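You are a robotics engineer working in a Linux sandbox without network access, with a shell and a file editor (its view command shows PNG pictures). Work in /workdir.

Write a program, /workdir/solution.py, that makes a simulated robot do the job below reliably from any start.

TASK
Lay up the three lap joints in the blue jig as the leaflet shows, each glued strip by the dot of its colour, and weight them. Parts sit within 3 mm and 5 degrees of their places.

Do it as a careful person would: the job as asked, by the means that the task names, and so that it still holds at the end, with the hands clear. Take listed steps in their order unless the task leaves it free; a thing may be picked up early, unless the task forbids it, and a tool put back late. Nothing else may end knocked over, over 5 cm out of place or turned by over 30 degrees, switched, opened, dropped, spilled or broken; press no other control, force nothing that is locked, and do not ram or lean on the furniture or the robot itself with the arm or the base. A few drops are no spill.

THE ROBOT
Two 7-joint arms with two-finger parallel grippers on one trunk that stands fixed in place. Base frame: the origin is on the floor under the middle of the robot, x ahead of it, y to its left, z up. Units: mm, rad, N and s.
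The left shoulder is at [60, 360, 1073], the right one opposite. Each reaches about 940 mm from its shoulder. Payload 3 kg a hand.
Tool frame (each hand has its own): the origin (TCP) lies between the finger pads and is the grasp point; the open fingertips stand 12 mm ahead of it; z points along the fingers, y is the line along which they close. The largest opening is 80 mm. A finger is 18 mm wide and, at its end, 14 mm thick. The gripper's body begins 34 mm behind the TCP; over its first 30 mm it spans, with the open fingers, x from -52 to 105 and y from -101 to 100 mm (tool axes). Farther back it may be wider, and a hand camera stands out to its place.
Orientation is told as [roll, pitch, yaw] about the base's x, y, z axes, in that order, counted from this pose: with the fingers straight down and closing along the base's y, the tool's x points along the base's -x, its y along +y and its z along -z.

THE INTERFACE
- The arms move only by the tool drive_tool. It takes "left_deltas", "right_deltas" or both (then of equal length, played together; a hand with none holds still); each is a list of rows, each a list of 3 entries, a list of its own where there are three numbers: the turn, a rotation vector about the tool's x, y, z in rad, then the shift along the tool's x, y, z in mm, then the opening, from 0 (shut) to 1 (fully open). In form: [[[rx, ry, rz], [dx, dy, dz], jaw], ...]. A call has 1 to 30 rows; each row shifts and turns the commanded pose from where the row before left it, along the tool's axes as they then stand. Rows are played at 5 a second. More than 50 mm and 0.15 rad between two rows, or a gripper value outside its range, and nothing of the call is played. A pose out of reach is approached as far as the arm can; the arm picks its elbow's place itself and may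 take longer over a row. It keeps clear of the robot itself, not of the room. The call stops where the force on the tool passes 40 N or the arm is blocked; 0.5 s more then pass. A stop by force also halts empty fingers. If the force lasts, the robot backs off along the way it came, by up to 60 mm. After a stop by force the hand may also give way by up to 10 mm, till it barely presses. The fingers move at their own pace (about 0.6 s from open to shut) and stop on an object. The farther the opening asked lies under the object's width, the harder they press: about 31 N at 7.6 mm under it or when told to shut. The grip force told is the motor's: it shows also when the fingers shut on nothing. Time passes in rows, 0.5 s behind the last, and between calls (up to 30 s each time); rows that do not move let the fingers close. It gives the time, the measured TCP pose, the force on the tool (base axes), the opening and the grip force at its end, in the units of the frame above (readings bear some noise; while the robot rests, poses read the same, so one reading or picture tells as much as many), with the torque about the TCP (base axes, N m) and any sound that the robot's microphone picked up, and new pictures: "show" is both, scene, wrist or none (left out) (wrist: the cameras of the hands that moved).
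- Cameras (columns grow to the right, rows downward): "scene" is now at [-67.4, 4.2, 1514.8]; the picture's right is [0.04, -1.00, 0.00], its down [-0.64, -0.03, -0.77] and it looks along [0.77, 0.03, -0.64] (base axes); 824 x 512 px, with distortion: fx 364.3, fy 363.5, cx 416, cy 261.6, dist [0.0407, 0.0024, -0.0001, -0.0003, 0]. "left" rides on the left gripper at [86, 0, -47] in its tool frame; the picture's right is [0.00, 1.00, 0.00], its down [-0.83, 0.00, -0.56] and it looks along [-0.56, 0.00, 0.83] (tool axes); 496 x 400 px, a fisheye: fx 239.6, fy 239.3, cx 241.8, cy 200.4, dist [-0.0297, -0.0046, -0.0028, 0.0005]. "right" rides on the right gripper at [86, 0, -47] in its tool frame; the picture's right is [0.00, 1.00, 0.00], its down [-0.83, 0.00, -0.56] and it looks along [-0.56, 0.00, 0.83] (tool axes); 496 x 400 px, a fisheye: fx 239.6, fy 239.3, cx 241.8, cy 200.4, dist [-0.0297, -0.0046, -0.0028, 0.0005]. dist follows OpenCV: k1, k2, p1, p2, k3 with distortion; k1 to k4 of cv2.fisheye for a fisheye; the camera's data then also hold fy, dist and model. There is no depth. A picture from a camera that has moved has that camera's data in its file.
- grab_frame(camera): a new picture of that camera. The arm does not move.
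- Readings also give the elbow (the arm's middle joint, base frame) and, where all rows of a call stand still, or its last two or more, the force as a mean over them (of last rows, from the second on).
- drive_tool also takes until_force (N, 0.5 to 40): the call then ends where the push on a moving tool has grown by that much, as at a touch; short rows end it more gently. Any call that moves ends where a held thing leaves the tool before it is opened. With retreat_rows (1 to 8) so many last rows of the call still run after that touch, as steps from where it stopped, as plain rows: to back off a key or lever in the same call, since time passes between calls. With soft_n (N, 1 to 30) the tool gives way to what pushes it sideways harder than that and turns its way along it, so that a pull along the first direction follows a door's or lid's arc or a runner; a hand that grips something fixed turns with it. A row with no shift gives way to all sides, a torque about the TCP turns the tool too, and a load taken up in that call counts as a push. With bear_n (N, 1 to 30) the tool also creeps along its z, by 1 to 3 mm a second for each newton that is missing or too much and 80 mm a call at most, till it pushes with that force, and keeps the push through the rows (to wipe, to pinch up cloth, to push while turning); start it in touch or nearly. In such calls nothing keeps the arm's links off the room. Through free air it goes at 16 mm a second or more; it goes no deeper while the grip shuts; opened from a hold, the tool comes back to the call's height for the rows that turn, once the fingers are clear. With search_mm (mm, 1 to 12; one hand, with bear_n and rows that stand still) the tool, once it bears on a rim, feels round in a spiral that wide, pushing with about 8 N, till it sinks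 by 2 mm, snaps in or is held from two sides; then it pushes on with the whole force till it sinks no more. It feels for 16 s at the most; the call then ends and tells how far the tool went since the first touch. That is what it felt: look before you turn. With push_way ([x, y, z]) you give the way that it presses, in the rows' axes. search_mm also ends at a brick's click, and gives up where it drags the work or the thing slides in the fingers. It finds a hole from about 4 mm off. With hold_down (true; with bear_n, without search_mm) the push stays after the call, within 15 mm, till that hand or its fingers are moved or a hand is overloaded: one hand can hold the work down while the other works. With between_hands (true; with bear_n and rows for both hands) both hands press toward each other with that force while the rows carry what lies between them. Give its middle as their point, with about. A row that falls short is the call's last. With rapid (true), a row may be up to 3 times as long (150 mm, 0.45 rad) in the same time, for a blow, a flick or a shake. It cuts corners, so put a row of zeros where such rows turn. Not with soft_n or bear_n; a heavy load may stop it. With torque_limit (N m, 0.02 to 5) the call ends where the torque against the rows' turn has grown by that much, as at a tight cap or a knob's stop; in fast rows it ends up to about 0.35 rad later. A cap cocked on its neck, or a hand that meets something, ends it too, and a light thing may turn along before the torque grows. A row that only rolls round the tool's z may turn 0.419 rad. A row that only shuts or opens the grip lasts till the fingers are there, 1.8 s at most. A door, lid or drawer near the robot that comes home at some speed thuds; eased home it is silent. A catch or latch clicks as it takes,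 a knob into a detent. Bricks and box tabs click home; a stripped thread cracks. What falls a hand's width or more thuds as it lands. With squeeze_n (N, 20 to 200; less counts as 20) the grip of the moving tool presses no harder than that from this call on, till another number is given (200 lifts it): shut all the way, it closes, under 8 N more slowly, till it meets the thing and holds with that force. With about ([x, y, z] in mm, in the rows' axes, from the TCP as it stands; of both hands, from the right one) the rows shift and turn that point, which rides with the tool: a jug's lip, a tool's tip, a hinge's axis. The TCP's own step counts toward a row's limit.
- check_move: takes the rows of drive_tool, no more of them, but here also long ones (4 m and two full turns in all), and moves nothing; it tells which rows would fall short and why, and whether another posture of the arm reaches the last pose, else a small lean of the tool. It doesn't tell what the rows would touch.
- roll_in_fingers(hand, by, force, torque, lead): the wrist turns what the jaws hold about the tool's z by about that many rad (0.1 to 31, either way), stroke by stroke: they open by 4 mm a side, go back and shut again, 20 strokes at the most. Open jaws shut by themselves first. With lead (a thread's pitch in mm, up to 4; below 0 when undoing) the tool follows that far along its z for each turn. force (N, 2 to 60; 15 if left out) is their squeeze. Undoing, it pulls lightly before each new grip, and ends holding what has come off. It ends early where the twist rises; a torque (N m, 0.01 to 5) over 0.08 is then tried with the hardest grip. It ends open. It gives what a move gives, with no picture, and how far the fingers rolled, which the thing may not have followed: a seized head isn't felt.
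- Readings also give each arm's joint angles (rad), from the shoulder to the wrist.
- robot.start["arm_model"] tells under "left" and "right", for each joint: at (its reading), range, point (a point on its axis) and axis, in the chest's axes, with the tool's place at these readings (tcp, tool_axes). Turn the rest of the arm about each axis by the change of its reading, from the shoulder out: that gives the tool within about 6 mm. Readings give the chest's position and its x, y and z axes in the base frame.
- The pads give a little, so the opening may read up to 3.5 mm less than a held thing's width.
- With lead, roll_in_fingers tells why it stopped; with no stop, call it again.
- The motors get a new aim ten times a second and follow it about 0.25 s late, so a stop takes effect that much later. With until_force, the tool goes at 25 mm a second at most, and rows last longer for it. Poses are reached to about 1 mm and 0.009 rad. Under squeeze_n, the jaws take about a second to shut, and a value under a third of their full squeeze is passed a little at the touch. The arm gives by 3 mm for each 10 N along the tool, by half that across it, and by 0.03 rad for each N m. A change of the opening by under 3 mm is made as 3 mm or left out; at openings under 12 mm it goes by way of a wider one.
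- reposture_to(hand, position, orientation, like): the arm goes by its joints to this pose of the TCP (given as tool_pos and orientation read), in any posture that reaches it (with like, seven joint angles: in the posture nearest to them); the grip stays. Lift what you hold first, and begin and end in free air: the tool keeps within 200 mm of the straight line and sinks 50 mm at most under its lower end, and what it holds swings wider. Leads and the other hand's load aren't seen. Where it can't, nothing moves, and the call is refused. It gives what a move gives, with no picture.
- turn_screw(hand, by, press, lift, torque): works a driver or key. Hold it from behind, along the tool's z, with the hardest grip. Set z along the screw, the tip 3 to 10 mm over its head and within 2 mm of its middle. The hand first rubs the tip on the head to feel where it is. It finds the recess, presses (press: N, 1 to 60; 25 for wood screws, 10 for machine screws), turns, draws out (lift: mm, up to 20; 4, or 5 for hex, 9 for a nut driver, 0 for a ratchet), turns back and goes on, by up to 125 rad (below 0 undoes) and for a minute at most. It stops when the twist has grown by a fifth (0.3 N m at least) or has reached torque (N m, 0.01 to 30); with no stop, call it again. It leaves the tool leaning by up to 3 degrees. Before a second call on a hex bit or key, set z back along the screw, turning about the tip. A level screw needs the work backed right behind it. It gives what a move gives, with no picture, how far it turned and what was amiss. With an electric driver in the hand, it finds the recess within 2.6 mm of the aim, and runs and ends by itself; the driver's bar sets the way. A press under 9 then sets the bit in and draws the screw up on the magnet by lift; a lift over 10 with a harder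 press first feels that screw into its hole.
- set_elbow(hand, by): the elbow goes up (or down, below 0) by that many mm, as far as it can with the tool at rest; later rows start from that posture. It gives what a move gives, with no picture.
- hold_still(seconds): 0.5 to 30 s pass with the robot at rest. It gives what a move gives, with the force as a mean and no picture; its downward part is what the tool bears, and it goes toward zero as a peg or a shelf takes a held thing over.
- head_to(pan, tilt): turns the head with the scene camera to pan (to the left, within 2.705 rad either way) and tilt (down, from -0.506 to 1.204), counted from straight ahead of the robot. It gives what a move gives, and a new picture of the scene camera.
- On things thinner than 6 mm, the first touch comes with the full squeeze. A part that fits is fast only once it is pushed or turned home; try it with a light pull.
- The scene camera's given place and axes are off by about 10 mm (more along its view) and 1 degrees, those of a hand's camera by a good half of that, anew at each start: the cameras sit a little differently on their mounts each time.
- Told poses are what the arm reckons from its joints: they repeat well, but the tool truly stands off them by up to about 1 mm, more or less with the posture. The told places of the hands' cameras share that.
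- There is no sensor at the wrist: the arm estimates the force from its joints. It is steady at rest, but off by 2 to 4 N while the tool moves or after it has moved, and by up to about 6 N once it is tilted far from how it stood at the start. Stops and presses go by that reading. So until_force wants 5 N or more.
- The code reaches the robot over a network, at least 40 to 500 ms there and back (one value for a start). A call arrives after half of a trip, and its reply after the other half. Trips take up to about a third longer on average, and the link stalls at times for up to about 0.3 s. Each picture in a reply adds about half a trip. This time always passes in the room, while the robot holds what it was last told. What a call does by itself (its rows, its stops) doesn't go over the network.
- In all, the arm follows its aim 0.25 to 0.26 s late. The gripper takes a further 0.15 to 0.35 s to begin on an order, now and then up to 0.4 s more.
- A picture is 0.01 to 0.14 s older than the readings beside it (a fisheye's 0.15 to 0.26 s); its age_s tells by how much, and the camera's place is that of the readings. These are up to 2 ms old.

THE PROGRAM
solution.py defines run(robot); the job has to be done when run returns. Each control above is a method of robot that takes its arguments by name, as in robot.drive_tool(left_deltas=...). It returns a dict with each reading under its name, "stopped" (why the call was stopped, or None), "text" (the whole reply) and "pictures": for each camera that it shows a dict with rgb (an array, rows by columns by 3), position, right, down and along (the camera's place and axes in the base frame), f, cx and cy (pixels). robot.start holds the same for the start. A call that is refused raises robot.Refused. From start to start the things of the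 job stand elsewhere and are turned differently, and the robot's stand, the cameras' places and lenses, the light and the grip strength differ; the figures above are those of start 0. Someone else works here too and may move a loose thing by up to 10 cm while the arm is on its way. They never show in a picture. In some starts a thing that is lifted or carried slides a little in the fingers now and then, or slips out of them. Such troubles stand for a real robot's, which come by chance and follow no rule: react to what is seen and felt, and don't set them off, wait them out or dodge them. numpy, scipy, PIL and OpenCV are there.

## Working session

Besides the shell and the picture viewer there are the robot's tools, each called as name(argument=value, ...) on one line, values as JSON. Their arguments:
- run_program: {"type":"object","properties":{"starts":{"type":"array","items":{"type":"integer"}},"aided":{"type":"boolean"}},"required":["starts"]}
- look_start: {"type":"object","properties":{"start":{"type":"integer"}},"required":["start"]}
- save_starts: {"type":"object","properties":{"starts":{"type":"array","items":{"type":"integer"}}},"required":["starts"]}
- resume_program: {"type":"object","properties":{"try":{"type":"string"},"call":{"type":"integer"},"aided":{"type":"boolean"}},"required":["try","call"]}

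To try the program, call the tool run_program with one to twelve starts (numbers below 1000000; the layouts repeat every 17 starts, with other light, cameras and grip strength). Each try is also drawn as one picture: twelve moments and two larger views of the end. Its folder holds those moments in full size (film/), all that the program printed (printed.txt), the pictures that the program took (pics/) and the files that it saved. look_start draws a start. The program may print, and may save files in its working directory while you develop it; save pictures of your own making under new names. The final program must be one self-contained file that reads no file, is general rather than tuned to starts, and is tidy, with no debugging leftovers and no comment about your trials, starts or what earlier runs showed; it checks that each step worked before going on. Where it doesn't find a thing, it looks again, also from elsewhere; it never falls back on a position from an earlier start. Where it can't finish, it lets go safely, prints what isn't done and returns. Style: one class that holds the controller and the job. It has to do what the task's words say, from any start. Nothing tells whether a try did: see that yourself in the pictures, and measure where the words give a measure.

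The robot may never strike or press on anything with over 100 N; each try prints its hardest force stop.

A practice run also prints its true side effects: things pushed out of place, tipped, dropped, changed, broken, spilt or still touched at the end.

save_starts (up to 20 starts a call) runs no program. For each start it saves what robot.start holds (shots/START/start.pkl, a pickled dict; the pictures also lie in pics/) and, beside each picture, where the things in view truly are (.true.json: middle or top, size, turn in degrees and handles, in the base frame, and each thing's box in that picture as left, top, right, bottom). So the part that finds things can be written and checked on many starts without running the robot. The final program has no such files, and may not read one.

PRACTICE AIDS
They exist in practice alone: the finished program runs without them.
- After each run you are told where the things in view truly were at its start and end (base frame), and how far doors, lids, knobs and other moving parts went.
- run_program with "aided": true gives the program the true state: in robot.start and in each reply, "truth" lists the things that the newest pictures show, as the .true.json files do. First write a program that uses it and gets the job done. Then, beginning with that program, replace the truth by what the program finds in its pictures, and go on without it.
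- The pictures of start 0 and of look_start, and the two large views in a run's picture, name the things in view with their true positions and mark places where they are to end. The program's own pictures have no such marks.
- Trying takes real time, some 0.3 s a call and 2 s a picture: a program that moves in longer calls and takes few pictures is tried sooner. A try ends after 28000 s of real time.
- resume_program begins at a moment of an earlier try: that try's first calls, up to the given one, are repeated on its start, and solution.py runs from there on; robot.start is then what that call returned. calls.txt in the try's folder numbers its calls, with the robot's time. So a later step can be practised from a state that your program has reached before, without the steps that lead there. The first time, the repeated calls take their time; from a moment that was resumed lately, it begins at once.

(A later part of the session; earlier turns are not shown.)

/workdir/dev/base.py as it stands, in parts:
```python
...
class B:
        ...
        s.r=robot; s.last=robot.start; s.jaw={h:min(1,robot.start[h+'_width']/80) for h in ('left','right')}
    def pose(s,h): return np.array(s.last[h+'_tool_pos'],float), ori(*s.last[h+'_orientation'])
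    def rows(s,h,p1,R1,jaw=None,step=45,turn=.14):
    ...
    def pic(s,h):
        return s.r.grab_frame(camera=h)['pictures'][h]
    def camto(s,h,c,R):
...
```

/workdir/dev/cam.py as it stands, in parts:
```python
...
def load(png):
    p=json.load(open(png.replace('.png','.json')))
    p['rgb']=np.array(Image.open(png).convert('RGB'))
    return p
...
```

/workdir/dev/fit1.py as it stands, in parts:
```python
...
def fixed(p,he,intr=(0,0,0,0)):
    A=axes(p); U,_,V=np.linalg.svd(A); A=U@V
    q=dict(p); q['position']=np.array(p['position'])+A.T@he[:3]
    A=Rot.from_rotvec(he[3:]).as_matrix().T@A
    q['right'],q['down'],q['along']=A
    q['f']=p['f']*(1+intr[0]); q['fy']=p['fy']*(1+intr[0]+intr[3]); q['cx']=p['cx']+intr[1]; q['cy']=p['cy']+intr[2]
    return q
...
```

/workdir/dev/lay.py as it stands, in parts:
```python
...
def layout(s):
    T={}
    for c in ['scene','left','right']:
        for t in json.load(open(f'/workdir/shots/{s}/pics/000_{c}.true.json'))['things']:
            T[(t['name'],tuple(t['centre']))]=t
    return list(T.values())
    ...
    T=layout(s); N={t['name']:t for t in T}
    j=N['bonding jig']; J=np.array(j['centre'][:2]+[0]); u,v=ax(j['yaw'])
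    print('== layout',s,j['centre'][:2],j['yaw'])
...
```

View /workdir/dev/a.png

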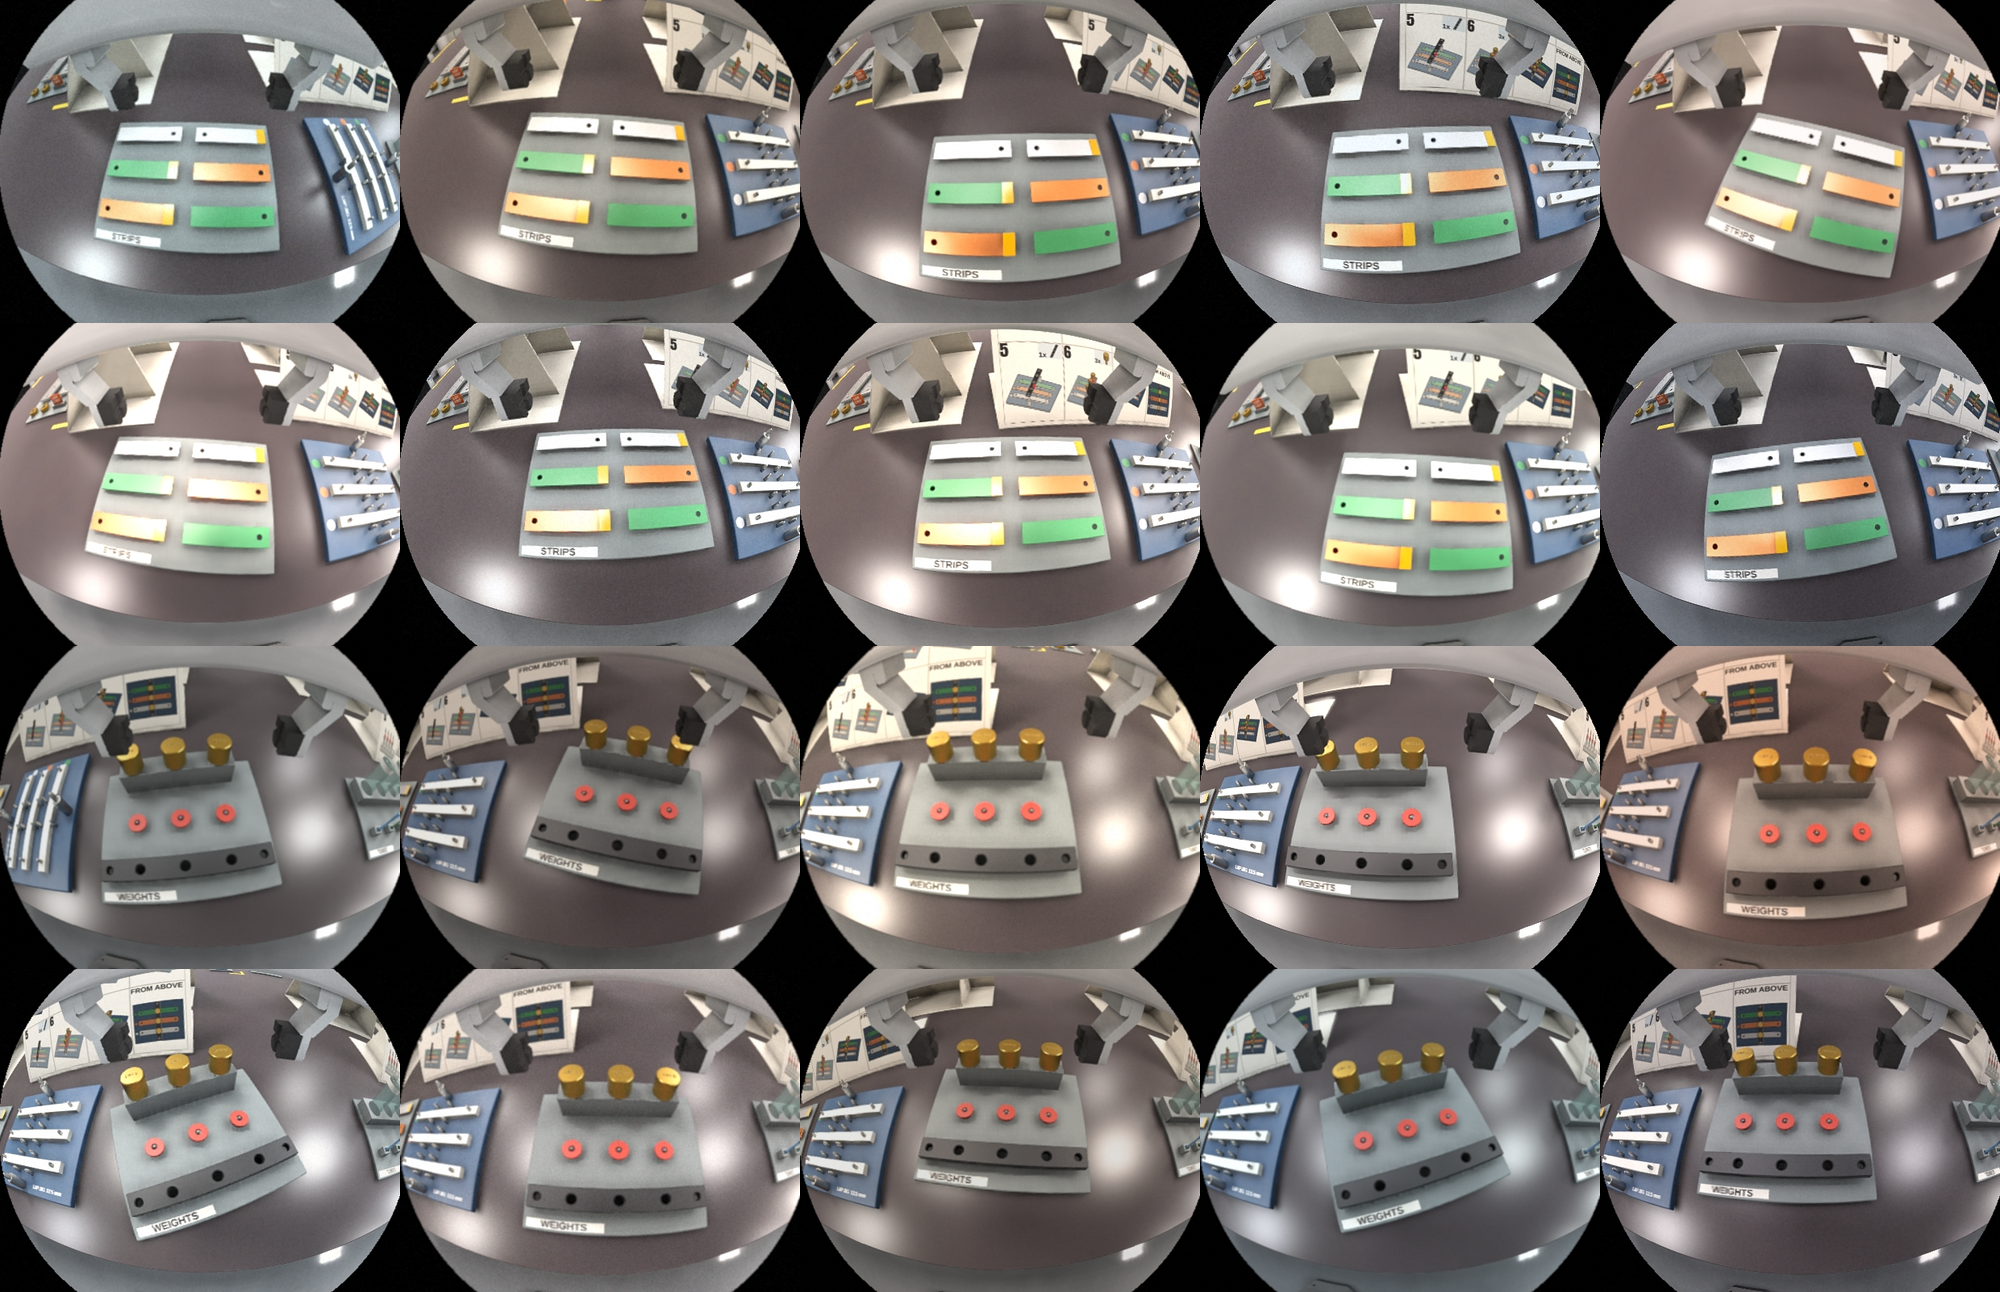

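```bash
mkdir -p /workdir/src; cd /workdir; cat > src/00_head.py <<'EOF'
"""Lay up three lap joints in the blue bonding jig and weight them.

The leaflet's order: glued strips on the pins by their dots, spacer discs on the far pins, plain
strips over disc and glue, the guide bar on its posts, and a weight through each hole of the bar.

Poses are 4 x 4 matrices in the base frame (mm, rad). A part's origin is the middle of its top face;
a strip's x points to its hole. The jig's origin is the middle of its rails' tops, and its x runs
along the rails, away from the dots.
"""
import itertools
from types import SimpleNamespace as Record

import cv2
import numpy as np
from scipy.ndimage import gaussian_filter1d, maximum_filter
from scipy.spatial.transform import Rotation

# The jig.
RAILS = (50.0, 0.0, -50.0)
RAIL_HEIGHT, PLATE_DROP = 24.0, 10.0
PIN_X, PIN_HEIGHT, DOT_X = 81.75, 12.0, -108.0
POST_Y, POST_SHOULDER, POST_HEIGHT = 88.0, 26.0, 44.0

# The parts: half length, half width, height, and holes as (x, radius).
SHAPES = {
    "strip": Record(a=50.0, b=12.5, height=2.0, round=False, holes=[(38.0, 3.6)]),
    "disc": Record(a=12.0, b=12.0, height=2.5, round=True, holes=[(0.0, 3.7)]),
    "bar": Record(a=100.0, b=13.0, height=10.0, round=False,
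                  holes=[(-88.0, 5.3), (-50.0, 6.3), (0.0, 6.3), (50.0, 6.3), (88.0, 5.3)]),
    "weight": Record(a=14.5, b=14.5, height=66.0, round=True, holes=[]),
}
GLUE_X = -37.5
HEAD_HEIGHT, STEM_RADIUS = 30.0, 5.0
BOARD_HEIGHT, STAND_HEIGHT, RACK_HEIGHT = 8.0, 16.0, 46.0
USUAL_BENCH = 830.0

# The robot.
SIDE = {"left": 1.0, "right": -1.0}
UPPER_ARM, FOREARM, ELBOW_BEND, WRIST_OFFSET, WRIST_TO_TCP = 326.6, 392.8, 0.21, 88.0, 207.0
TWIST_MIDDLE, TWIST_RANGE = 0.785, 2.862
FULL_OPENING = 80.0
DOWN = np.diag([-1.0, 1.0, -1.0, 1.0])


def pose(x=0.0, y=0.0, z=0.0, roll=0.0, pitch=0.0, yaw=0.0):
    cr, sr, cp, sp, cy, sy = (f(a) for a in (roll, pitch, yaw) for f in (np.cos, np.sin))
    return np.array([[cy * cp, cy * sp * sr - sy * cr, cy * sp * cr + sy * sr, x],
                     [sy * cp, sy * sp * sr + cy * cr, sy * sp * cr - cy * sr, y],
                     [-sp, cp * sr, cp * cr, z],
                     [0.0, 0.0, 0.0, 1.0]])


def numbers(frame):
    """The six arguments of pose() that give this frame."""
    return np.array([*frame[:3, 3], np.arctan2(frame[2, 1], frame[2, 2]),
                     -np.arcsin(np.clip(frame[2, 0], -1, 1)), np.arctan2(frame[1, 0], frame[0, 0])])


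def apply(frame, points):
    return np.asarray(points) @ frame[:3, :3].T + frame[:3, 3]


def inverse(frame):
    return np.linalg.inv(frame)


def raised(frame, by):
    return pose(z=by) @ frame


def unit(vectors):
    return vectors / np.maximum(np.linalg.norm(vectors, axis=-1, keepdims=True), 1e-9)


def wrap(angle):
    return (angle + np.pi) % (2 * np.pi) - np.pi


def line(start, end, count):
    """Points along a straight edge, each with the edge's direction."""
    start, end = np.array(start, float), np.array(end, float)
    points = start + np.outer((np.arange(count) + 0.5) / count, end - start)
    return np.hstack([points, np.tile(unit(end - start), (count, 1))])


def arc(x, y, z, radius, count, middle=0.0, half=np.pi):
    """Points along a level arc, each with the arc's direction."""
    angles = middle + half * ((2 * np.arange(count) + 1) / count - 1)
    c, s = np.cos(angles), np.sin(angles)
    return np.stack([x + radius * c, y + radius * s, z + 0 * c, -s, c, 0 * c], 1)


def oblong(y, z, a, b, along, across):
    """The two long and the two short edges of a level rectangle."""
    return ([line((2 - a, y + s * b, z), (a - 2, y + s * b, z), along) for s in (1, -1)]
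            + [line((s * a, y + 2 - b, z), (s * a, y + b - 2, z), across) for s in (1, -1)])


EOF
cat > src/30_vision.py <<'EOF'
    # ------------------------------------------------------------------ pictures

    def make_view(self, reply, camera):
        """A picture with its colours balanced, its camera's pose and what of the hand hides."""
        picture = reply["pictures"][camera]
        told = np.eye(4)
        told[:3, :3] = Rotation.from_matrix(
            np.stack([picture[key] for key in ("right", "down", "along")], 1)).as_matrix()
        told[:3, 3] = picture["position"]
        rgb = np.asarray(picture["rgb"], np.float32)
        if camera not in self.gain:
            # The grey gripper fills a hand picture's last rows; the room as a whole is grey too.
            grey = np.median((rgb[-12:, 200:290] if camera in SIDE else rgb).reshape(-1, 3), 0)
            self.gain[camera] = (grey.mean() / np.maximum(grey, 1)).astype(np.float32)
        view = Record(camera=camera, told=told, eye=told @ self.mount[camera], lens=picture,
                      image=rgb * self.gain[camera], screens=[])
        if camera in SIDE:
            view.tool = self.tool_pose(reply, camera)
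            view.screens = [(view.tool, *box) for box in self.hand_boxes(reply[camera + "_width"] + 2)[:5]]
        return view

    @staticmethod
    def project(view, points, eye=None):
        """The pixels at which points of the base frame show."""
        eye = view.eye if eye is None else eye
        x, y, z = np.moveaxis((points - eye[:3, 3]) @ eye[:3, :3], -1, 0)
        lens = view.lens
        k = lens["dist"]
        r = np.maximum(np.hypot(x, y), 1e-9)
        if lens["model"] == "fisheye":
            t = np.minimum(np.arctan2(r, z), 1.4)
            q = t * t
            scale = t * (1 + q * (k[0] + q * (k[1] + q * (k[2] + q * k[3])))) / r
        else:
            z = np.maximum(z, 0.4 * r)
            q = (r / z) ** 2
            scale = (1 + q * (k[0] + q * k[1])) / z
        return np.stack([lens["cx"] + lens["f"] * x * scale, lens["cy"] + lens["fy"] * y * scale], -1)

    def visible(self, view, points, screens=()):
        """Which points lie in the picture, with no box (frame, low corner, high corner) before them."""
        u, v = np.moveaxis(self.project(view, points), -1, 0)
        rows, columns = view.image.shape[:2]
        seen = (u > 5) & (u < columns - 6) & (v > 5) & (v < rows - 6)
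        if view.camera in SIDE:
            seen &= np.hypot(u - view.lens["cx"], v - view.lens["cy"]) < 0.96 * view.lens["f"]
        for frame, low, high in (*view.screens, *screens):
            into = inverse(frame)
            eye = apply(into, view.eye[:3, 3])
            ray = apply(into, points) - eye
            ray[np.abs(ray) < 1e-9] = 1e-9
            one, other = (low - eye) / ray, (high - eye) / ray
            enters, leaves = np.minimum(one, other).max(-1), np.maximum(one, other).min(-1)
            seen &= ~((enters < leaves) & (enters < 1) & (leaves > 0))
        return seen

    @staticmethod
    def pixels(image, at):
        at = np.asarray(at, np.float32)
        return cv2.remap(image, at[..., 0], at[..., 1], cv2.INTER_LINEAR, borderMode=cv2.BORDER_REPLICATE)

    def colours(self, view, frame, spots):
        """The colours at those spots of a frame that the picture shows."""
        points = apply(frame, spots)
        found = self.pixels(view.image, self.project(view, points)[None])[0]
        return found[self.visible(view, points)]

    def from_above(self, view, middle, height, size, step):
        """The picture redrawn as a map of a level plane: image, mask and each cell's place."""
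        offsets = np.arange(-size / 2, size / 2, step)
        x, y = np.meshgrid(middle[0] + offsets, middle[1] + offsets)
        places = np.stack([x, y, np.full_like(x, height)], -1)
        return self.pixels(view.image, self.project(view, places)), self.visible(view, places), places

    @staticmethod
    def slopes(image, blur):
        """Products of the image's slopes, summed over the colours: xx, xy and yy."""
        smooth = cv2.GaussianBlur(image, (0, 0), blur)
        dx, dy = (cv2.Sobel(smooth, cv2.CV_32F, *order, scale=1 / 8) for order in ((1, 0), (0, 1)))
        return np.stack([(dx * dx).sum(-1), (dx * dy).sum(-1), (dy * dy).sum(-1)], -1)

    @staticmethod
    def edge_worth(slopes, tx, ty):
        """From 0 to 1: how clearly the slopes show an edge that runs along (tx, ty)."""
        xx, xy, yy = np.moveaxis(slopes, -1, 0)
        across = np.sqrt(np.maximum(xx * ty * ty - 2 * xy * tx * ty + yy * tx * tx, 0))
        along = np.sqrt(np.maximum(xx + yy - across * across, 0))
        clear = np.maximum(across - 1.5 * along, 0)
        return clear / (clear + 6)

    # ------------------------------------------------------------------ fitting outlines

    @staticmethod
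    def outline(kind, eye=(0.0, 0.0, 1e6)):
        """A thing's edges as seen from eye, in its own frame: a list of runs of points."""
        if kind == "jig":
            runs = [run for y in RAILS for run in oblong(y, 0, 96, 8, 24, 4)]
            runs += [arc(DOT_X, y, -PLATE_DROP, 8, 14) for y in RAILS]
            return runs + oblong(0, -PLATE_DROP, 119.6, 99.5, 16, 16)
        if kind in ("weight", "whole weight"):
            radius, facing = SHAPES["weight"].a, np.arctan2(eye[1], eye[0])
            runs = [arc(0, 0, -0.5, radius - 0.3, 28)]
            trunks = [(radius, -2, 2 - HEAD_HEIGHT, 0.5 - HEAD_HEIGHT, radius - 0.3)]
            if kind == "whole weight":
                trunks.append((STEM_RADIUS, -HEAD_HEIGHT - 15, -62, -65.5, STEM_RADIUS - 1.2))
            for r, top, bottom, rim, rim_radius in trunks:
                if np.hypot(eye[0], eye[1]) > 2 * radius:
                    half = np.arccos(r / np.hypot(eye[0], eye[1]))
                    for angle in (facing - half, facing + half):
                        x, y = r * np.cos(angle), r * np.sin(angle)
                        runs.append(line((x, y, top), (x, y, bottom), 10))
                    runs.append(arc(0, 0, rim, rim_radius, int(r), facing, 0.8 * half))
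            return runs
        shape = SHAPES[kind]
        rim = [arc(0, 0, 0, shape.a, 36)] if shape.round else oblong(0, 0, shape.a, shape.b, 24, 8)
        return rim + [arc(x, 0, 0, radius, 14) for x, radius in shape.holes]

    def samples(self, view, kind, frame, screens):
        """The outline's points in view: own places, pixels, directions in the picture, run numbers."""
        runs = self.outline(kind, apply(inverse(frame), view.eye[:3, 3]))
        table = np.vstack(runs)
        run = np.repeat(np.arange(len(runs)), [len(points) for points in runs])
        keep = self.visible(view, apply(frame, table[:, :3]), screens)
        own = table[keep, :3]
        at = self.project(view, apply(frame, own))
        along = unit(self.project(view, apply(frame, own + 0.2 * table[keep, 3:])) - at)
        return own, at, along, run[keep]

    def edges(self, view, kind, frame, reach, screens=()):
        """For each point of the outline, the clearest edge within reach pixels across it."""
        own, at, along, run = self.samples(view, kind, frame, screens)
        across = along @ np.array([[0.0, 1.0], [-1.0, 0.0]])
        offset, good = np.zeros(len(own)), np.zeros(len(own), bool)
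        if len(own):
            steps = np.arange(-reach - 3, reach + 3.1, 0.5)
            lines = at[:, None] + steps[:, None] * across[:, None]
            profile = np.mean([self.pixels(view.image, lines + k * along[:, None]) for k in (-1, 0, 1)], 0)
            slope = 2 * np.linalg.norm(gaussian_filter1d(profile, 1.6, axis=1, order=1, mode="nearest"), axis=2)
            peaks = np.where(slope == maximum_filter(slope, (1, 3)), slope, 0)
            best = (peaks / (1 + (steps / reach) ** 2))[:, 6:-6].argmax(1) + 6
            before, top, after = (slope[np.arange(len(own)), best + k] for k in (-1, 0, 1))
            offset = steps[best] + 0.25 * np.clip((before - after) / (before - 2 * top + after - 1e-6), -1, 1)
            good = (top > 5) & (top >= before) & (top >= after)
        return Record(own=own, at=at + offset[:, None] * across, across=across, offset=offset, good=good, run=run)

    def misses(self, view, found, frame, eye=None):
        away = self.project(view, apply(frame, found.own), eye) - found.at
        return (away * found.across).sum(1)[found.good]

    @staticmethod
    def solve(errors, values, spread, scale):
        """Robust least squares, with each value drawn to zero as its spread says."""
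        for _ in range(4):
            now = errors(values)
            rates = np.stack([errors(values + step) - now for step in np.eye(len(values)) * 1e-4], 1) * 1e4
            trusted = rates.T / (1 + (now / scale) ** 2)
            values = values - np.linalg.solve(trusted @ rates + np.diag(spread ** -2.0),
                                              trusted @ now + values / spread ** 2)
        return values

    def fit(self, kind, frame, views, spread, screens=(), reaches=(6, 4, 2.5, 2)):
        """Pull an outline onto the pictures' edges. Gives its pose and how well it is borne out."""
        values = np.zeros(6)
        for reach in reaches:
            found = [self.edges(view, kind, frame @ pose(*values), reach, screens) for view in views]
            values = self.solve(
                lambda v: np.concatenate([self.misses(view, f, frame @ pose(*v)) for view, f in zip(views, found)]),
                values, np.maximum(spread, 1e-5), reach / 4)
        frame = frame @ pose(*values)
        found = [self.edges(view, kind, frame, 2, screens) for view in views]
        hit = np.concatenate([f.good & (np.abs(f.offset) < 1.3) for f in found])
        run = np.concatenate([f.run for f in found])
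        shares = {int(r): hit[run == r].mean() for r in np.unique(run) if (run == r).sum() >= 4}
        return Record(pose=frame, shares=shares, support=np.mean(list(shares.values())) if len(hit) >= 20 else 0.0)

    def best_of(self, kind, frames, view, screens=()):
        """Of poses near the first one, that whose outline lies best on the picture's edges."""
        own, _, along, run = self.samples(view, kind, frames[0], screens)
        if not len(own):
            return frames[0]
        slopes, frames = self.slopes(view.image, 1.2), np.array(frames)
        share = np.bincount(run)[run] ** -0.5
        scores = []
        for some in np.array_split(frames, 1 + len(frames) // 2000):
            points = own @ some[:, :3, :3].transpose(0, 2, 1) + some[:, None, :3, 3]
            scores.append(self.edge_worth(self.pixels(slopes, self.project(view, points)), *along.T) @ share)
        return frames[np.concatenate(scores).argmax()]

    @staticmethod
    def around(frame, **ranges):
        """The frame itself, then a grid of poses about it; each range is (how far, step)."""
        axes = [np.arange(-far, far + step / 2, step) for far, step in ranges.values()]
        return [frame] + [frame @ pose(**dict(zip(ranges, values))) for values in itertools.product(*axes)]

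    def sweep(self, kind, view, middle, height, size, count):
        """The level poses at that height at which the picture looks most like the outline."""
        step = 1.5
        image, seen, places = self.from_above(view, middle, height, size, step)
        slopes = self.slopes(image, 0.9)
        worth = [np.where(seen, self.edge_worth(slopes, np.cos(a), np.sin(a)), 0.2).astype(np.float32)
                 for a in np.arange(24) * np.pi / 24]
        runs = [run[::2] for run in self.outline(kind)]
        table = np.vstack(runs)
        share = np.concatenate([np.full(len(run), len(run) ** -0.5, np.float32) for run in runs])
        rim, n = int(np.abs(table[:, :2]).max() / step) + 4, len(image)
        worth = [np.pad(w, rim) for w in worth]
        yaws = np.radians({"strip": np.arange(0, 360, 3), "bar": np.arange(0, 180, 2)}.get(kind, [0]))
        best, best_yaw = np.zeros((n, n), np.float32), np.zeros((n, n))
        for yaw in yaws:
            shifts = np.rint(apply(pose(yaw=yaw), table[:, :3])[:, :2] / step).astype(int) + rim
            ways = np.rint((np.arctan2(table[:, 4], table[:, 3]) + yaw) * 24 / np.pi).astype(int) % 24
            score = sum(s * worth[way][j:j + n, i:i + n] for (i, j), way, s in zip(shifts, ways, share))
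            best_yaw[score > best] = yaw
            best = np.maximum(best, score)
        tops = np.argwhere((best == maximum_filter(best, 15)) & (best > 0.36 * share.sum()) & seen)
        tops = sorted(map(tuple, tops), key=lambda cell: -best[cell])[:count]
        return [pose(*places[cell], yaw=best_yaw[cell]) for cell in tops]

    # ------------------------------------------------------------------ the jig

    def spot_jig(self, view):
        """Where a picture shows a blue plate with three pale rails, up to a half turn; or None."""
        step, height = 3.0, self.bench + RAIL_HEIGHT - 4
        image, seen, places = self.from_above(view, (700, 0), height, 1400, step)
        blue = np.clip((image[..., 2] - image[..., 0]) / (image.sum(-1) + 30), 0, 0.15) * seen
        x, y = np.meshgrid(*[np.arange(-56, 57) * step] * 2)
        best, found = 0.55, None
        for yaw in np.radians(np.arange(0, 180, 3)):
            u, v = np.abs(x * np.cos(yaw) + y * np.sin(yaw)), np.abs(y * np.cos(yaw) - x * np.sin(yaw))
            model = (u < 120) & (v < 100) & ~((u < 96) & ((v < 8) | (np.abs(v - RAILS[0]) < 8)))
            model = cv2.GaussianBlur(model.astype(np.float32), (0, 0), 1)
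            match = cv2.matchTemplate(blue.astype(np.float32) + 1e-4 * image[..., 1] / 255, model, cv2.TM_CCOEFF_NORMED)
            _, score, _, (i, j) = cv2.minMaxLoc(match)
            if score > best:
                best, found = score, pose(*places[j + 56, i + 56, :2], self.bench + RAIL_HEIGHT, yaw=yaw)
        return found

    def match_jig(self, view, guess, screens=()):
        """The jig's pose in a hand picture, from a guess that may be a half turn and 2 cm off."""
        start = self.best_of("jig", self.around(guess, x=(21, 1.5), y=(21, 1.5), yaw=(0.06, 0.02)), view, screens)
        fits = [self.fit("jig", start @ pose(yaw=turn), [view], np.array([9, 9, 9, 0.02, 0.02, 0.1]), screens)
                for turn in (0, np.pi)]
        return max(fits, key=lambda fit: fit.support)

    def calibrate(self, hand, views, jigs):
        """Find the hand camera's true mount and the jig's pose from several pictures of the jig."""
        level = pose(*np.mean([jig[:3, 3] for jig in jigs], 0), yaw=numbers(jigs[0])[5])
        found = [self.edges(view, "jig", jig, 2) for view, jig in zip(views, jigs)]
        values, spread = np.zeros(10), np.array([6, 6, 6, 0.012, 0.012, 0.012, 20, 20, 20, 0.05])

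        def errors(v):
            jig, mount = level @ pose(*v[6:9], yaw=v[9]), pose(*v[:6])
            return np.concatenate([self.misses(view, f, jig, view.told @ mount) for view, f in zip(views, found)])

        for scale in (8, 2, 1):
            values = self.solve(errors, values, spread, scale)
        self.mount[hand] = pose(*values[:6])
        for view in views:
            view.eye = view.told @ self.mount[hand]
        return level @ pose(*values[6:9], yaw=values[9]), np.median(np.abs(errors(values)))

    @staticmethod
    def tint(colours):
        """The name of the colour of a patch, judged where glare has washed it out least."""
        if len(colours) < 3:
            return None
        depth = np.ptp(colours, axis=1) / (colours.max(1) + 10)
        red, green, blue = np.median(colours[depth >= np.percentile(depth, 60)], 0)
        top = max(red, green, blue) + 10
        if min(green - red, 2 * (green - blue)) > 0.14 * top:
            return "green"
        if red - blue < 0.2 * top:
            return "silver"
        share = (green - blue) / (red - blue)
        return "red" if share < 0.2 else "orange"

    def face_tint(self, views, frame, spots):
        return self.tint(np.vstack([self.colours(view, frame, spots) for view in views]))

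    def glue_step(self, views, frame):
        """How sharply the colour changes where a glued strip's glue begins."""
        steps = [0.0]
        for view in views:
            glue, near, far = (self.colours(view, frame, [(GLUE_X + d, y, 0) for y in range(-8, 9, 2)])
                               for d in (-3.5, 3, 9.5))
            if len(glue) == len(near) == len(far) > 4:
                glue, near, far = (np.median(patch, 0) for patch in (glue, near, far))
                steps.append(np.linalg.norm(glue - near) - np.linalg.norm(near - far))
        return max(steps)

EOF
cat > src/20_body.py <<'EOF'
    @staticmethod
    def tool_pose(reply, hand):
        return pose(*reply[hand + "_tool_pos"], *reply[hand + "_orientation"]) @ DOWN

    @staticmethod
    def hand_boxes(opening):
        """The hand as boxes in the tool frame: pads, fingers, body, back box and camera."""
        w = opening / 2
        boxes = [((-9, w, -6), (9, w + 14, 12)), ((-9, -w - 14, -6), (9, -w, 12)),
                 ((-12, w + 5, -34), (12, w + 24, -6)), ((-12, -w - 24, -34), (12, -w - 5, -6)),
                 ((-20, -102, -95), (20, 102, -34)), ((-24, -102, -95), (24, 102, -48)),
                 ((-52, -17, -82), (-24, 17, -42)), ((72, -15, -85), (98, 15, -45)), ((24, -15, -95), (110, 15, -58))]
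        return [(np.array(low, float), np.array(high, float)) for low, high in boxes]

EOF
cat > dev/off.py <<'EOF'
import sys,pickle,time,glob; sys.path.insert(0,'/workdir/dev')
src=open('/workdir/src/00_head.py').read()+"class J:\n"+open('/workdir/src/20_body.py').read()+open('/workdir/src/30_vision.py').read()
exec(src)
from lay import layout
np.set_printoptions(precision=2,suppress=True,linewidth=170)
def job():
    j=J(); j.gain={}; j.mount={k:np.eye(4) for k in ('left','right','scene')}; j.bench=830.; return j
def reply(l):
    h=l['hand']; r={'pictures':{h:l['pic']}}
    if h!='scene': r.update({h+'_tool_pos':l['pos'],h+'_orientation':l['ori'],h+'_width':l['w']})
    return r
EOF
cat > dev/t1.py <<'EOF'
from off import *
mode=sys.argv[1]
out={}
for s in [2,3,4,5,6,10,12,13,15,18]:
    L=pickle.load(open(f'runs/007_start{s}/log.pkl','rb')); j=job()
    st=pickle.load(open(f'shots/{s%17}/start.pkl','rb'))
    t=[t for t in layout(s%17) if t['name']=='bonding jig'][0]; T=np.array(t['centre'][:2]+[854])
    t0=time.time(); g=j.spot_jig(j.make_view(reply(L[0]),'scene')); print(s,'scene',numbers(g)[:3]-T,np.degrees(numbers(g)[5]),round(time.time()-t0,1))
    for h in ('left','right'):
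        ls=[l for l in L if l['hand']==h and l['tag']=='jig']
        j.make_view(reply([l for l in L if l['hand']==h][0]),h)
        V=[j.make_view(reply(l),h) for l in ls]
        if mode=='tool':
            M=np.mean([inverse(v.tool)@v.told for v in V],0)
            for v in V: v.told=v.eye=v.tool@M
        t0=time.time(); F=[j.match_jig(v,g) for v in V]
        jig,res=j.calibrate(h,V,[f.pose for f in F])
        print('  ',h,np.array([f.support for f in F]),'err',numbers(jig)[:3]-T,round(np.degrees(numbers(jig)[5]),2),'res %.2f'%res,numbers(j.mount[h])*[1,1,1,1e3,1e3,1e3],[j.face_tint(V,jig,arc(DOT_X,y,-10,4,8)[:,:3]) for y in RAILS],round(time.time()-t0,1))
    out[s]=(j.mount,j.gain,jig)
if mode!='tool': pickle.dump(out,open('dev/cal.pkl','wb'))
EOF
python3 dev/t1.py cam; python3 dev/t1.py tool | grep -v scene | cut -c1-80
```

```text
2 scene [-47.  -2.   0.] 6.000000000000001 0.2
   left [0.7  0.43 0.63 0.69] err [-22.73  -2.06   2.15] -171.13 res 0.29 [ -3.38   4.02 -12.3   -1.57   8.07 -21.81] ['silver', 'silver', 'silver'] 0.8
   right [0.54 0.5  0.56 0.44] err [-25.55   3.13 -20.03] -173.08 res 0.69 [ 6.31 -7.9  13.68  8.25 -8.62 10.24] ['silver', 'silver', 'silver'] 0.8
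3 scene [-26.  23.   0.] 90.0 0.1
   left [0.73 0.61 0.57 0.63] err [-49.8    0.04   0.05] -89.81 res 0.50 [ -0.65  -3.39   2.14  11.23  -4.57 -11.9 ] ['orange', 'silver', 'silver'] 0.8
   right [0.49 0.64 0.57 0.57] err [-39.36  11.6   35.07] 89.49 res 72.36 [ -5.87  24.52 -27.63  -1.46   7.63   2.62] ['silver', 'silver', 'silver'] 0.8
4 scene [20. -3.  0.] 93.0 0.1
   left [0.99 0.97 0.72 0.97] err [ 0.48 -0.66  1.81] -90.13 res 0.29 [ 3.66 -5.12 -1.71 -6.37  3.46  4.92] ['green', 'orange', 'silver'] 0.7
   right [0.91 0.89 0.71 0.97] err [-0.15  1.38 -0.29] -89.93 res 0.41 [ 2.54 -3.52  8.2  -8.47  2.61 -0.88] ['green', 'orange', 'silver'] 0.8
5 scene [ -7. -24.   0.] 90.0 0.1
   left [0.97 0.98 0.81 0.9 ] err [-0.5   0.47  0.23] -90.3 res 0.21 [ 0.45 -1.4   2.13 -3.02  1.23 -0.16] ['green', 'orange', 'silver'] 0.8
   right [0.66 0.96 0.62 0.74] err [  0.03 -14.81  -0.22] -90.14 res 0.21 [-3.21  3.17 -3.54  0.65 -9.96  9.8 ] ['silver', 'silver', 'silver'] 0.8
6 scene [ 1. 19.  0.] 90.0 0.1
   left [0.98 0.94 0.96 0.92] err [-0.35 -0.35 -0.67] -89.96 res 0.19 [ 4.57  2.81 -5.55  1.3  -0.12 -3.09] ['green', 'orange', 'silver'] 0.8
   right [0.91 0.89 0.89 0.99] err [-0.18 -0.31 -0.57] -89.94 res 0.23 [-6.   -3.66 -3.04  1.78 -6.06  1.14] ['green', 'orange', 'silver'] 0.7
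10 scene [-25.  12.   0.] 93.0 0.1
   left [0.64 0.64 0.64 0.88] err [-20.26  10.5  -60.85] -89.78 res 0.71 [ 14.26 -39.96  45.1   -1.3   -0.82 -12.78] ['orange', 'silver', 'silver'] 0.8
   right [0.66 0.97 0.65 0.71] err [-29.46  10.32  43.75] -88.55 res 0.67 [ 17.85  28.93 -33.08  -6.99   3.04 -17.96] ['orange', 'silver', 'silver'] 0.7
12 scene [65. -7.  0.] 90.0 0.1
   left [0.63 0.65 0.62 0.64] err [49.87 -0.48  0.76] -89.83 res 0.25 [-1.08 -0.49  1.92  8.17  5.01  3.24] ['silver', 'green', 'orange'] 0.7
   right [0.65 0.59 0.68 0.62] err [50.1   0.28  0.08] -89.85 res 0.35 [ 0.3   3.01  2.31  0.81 -5.38  3.49] ['silver', 'green', 'orange'] 0.8
13 scene [-16.  11.   0.] 90.0 0.1
   left [0.98 0.98 0.96 0.92] err [ 0.26 -0.21 -0.27] -90.09 res 0.20 [ 7.01  0.3   2.01  1.76 -7.91  4.83] ['green', 'orange', 'silver'] 0.8
   right [0.94 0.91 0.92 0.98] err [-0.19  0.56 -0.21] -90.0 res 0.18 [ 1.19 -3.21 -1.29 -2.14  7.24 15.94] ['green', 'orange', 'silver'] 0.8
15 scene [22. -6.  0.] 90.0 0.1
   left [0.64 0.97 0.69 0.63] err [ 22.15  17.23 -11.49] -91.6 res 1.13 [ 12.77 -26.68  -5.61  -5.74 -31.2   16.38] ['green', 'orange', 'orange'] 0.8
   right [0.95 0.69 0.91 0.98] err [ 0.2  -0.95 -0.91] -90.08 res 0.29 [-3.26  1.32  3.51  5.59 -6.03  3.53] ['green', 'orange', 'silver'] 0.8
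18 scene [7. 8. 0.] 90.0 0.1
   left [0.99 0.99 0.97 0.95] err [ 0.37  0.54 -0.57] -89.89 res 0.16 [-0.01 -1.53 -7.28  2.67 11.01 -1.59] ['green', 'orange', 'silver'] 0.8
   right [0.96 0.93 0.92 0.98] err [-0.54  1.19 -0.11] -89.79 res 0.13 [-0.76  0.12  2.68 -6.99 -1.59 -2.32] ['green', 'orange', 'silver'] 0.8
   left [0.71 0.54 0.63 0.68] err [-21.04  -2.27   2.26] -171.39 res 0.33 [ -3.0
   right [0.61 0.47 0.57 0.44] err [-23.72  -4.    -6.48] -172.88 res 0.29 [ -1.
   left [0.73 0.61 0.57 0.63] err [-50.6    0.25  38.1 ] -90.12 res 1.35 [ -0.34
   right [0.47 0.64 0.57 0.46] err [-33.73 -25.03  31.29] 89.42 res 3.51 [-36.72
   left [0.99 0.97 0.73 0.97] err [1.1  0.46 0.06] -89.66 res 0.29 [ 3.21 -5.96 
   right [0.91 0.89 0.67 0.97] err [-0.77  1.58 -0.01] -89.82 res 0.41 [ 2.47 -3
   left [0.97 0.98 0.81 0.91] err [-0.17 -0.03  0.59] -90.31 res 0.20 [ 0.69 -1.
   right [0.66 0.96 0.9  0.74] err [-1.46 -1.59 -1.7 ] -87.81 res 0.47 [ -6.44  
   left [0.98 0.94 0.96 0.92] err [-0.14  0.2  -0.32] -89.74 res 0.19 [ 4.47  2.
   right [0.91 0.89 0.89 0.99] err [-0.51  0.01 -0.65] -90.05 res 0.23 [-5.69 -3
   left [0.64 0.63 0.64 0.88] err [-20.37  10.2  -61.  ] -89.81 res 0.71 [ 14.16
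   right [0.66 0.97 0.65 0.71] err [-29.55   9.64  43.02] -88.41 res 0.69 [ 17.5
   left [0.63 0.65 0.62 0.64] err [50.03  0.11  0.49] -89.79 res 0.25 [-0.79 -1.
   right [0.65 0.59 0.68 0.62] err [49.88 -0.02 -0.32] -90.29 res 0.36 [ 1.29  2
   left [0.98 0.98 0.96 0.92] err [-0.28 -0.92  0.08] -90.08 res 0.19 [ 6.44  0.
   right [0.94 0.91 0.92 0.98] err [ 0.21 -0.28  0.5 ] -90.1 res 0.19 [ 1.24 -2.
   left [0.64 0.97 0.69 0.63] err [ 23.08  17.92 -12.07] -91.51 res 1.14 [ 13.22
   right [0.95 0.92 0.91 0.98] err [ 0.42 -0.45  0.86] -89.71 res 0.21 [-3.88  2
   left [0.99 0.99 0.97 0.95] err [-0.15 -0.28  0.22] -89.98 res 0.13 [-0.43 -0.
   right [0.96 0.93 0.92 0.98] err [-0.15  0.54 -0.37] -90.21 res 0.18 [-0.23 -0
```

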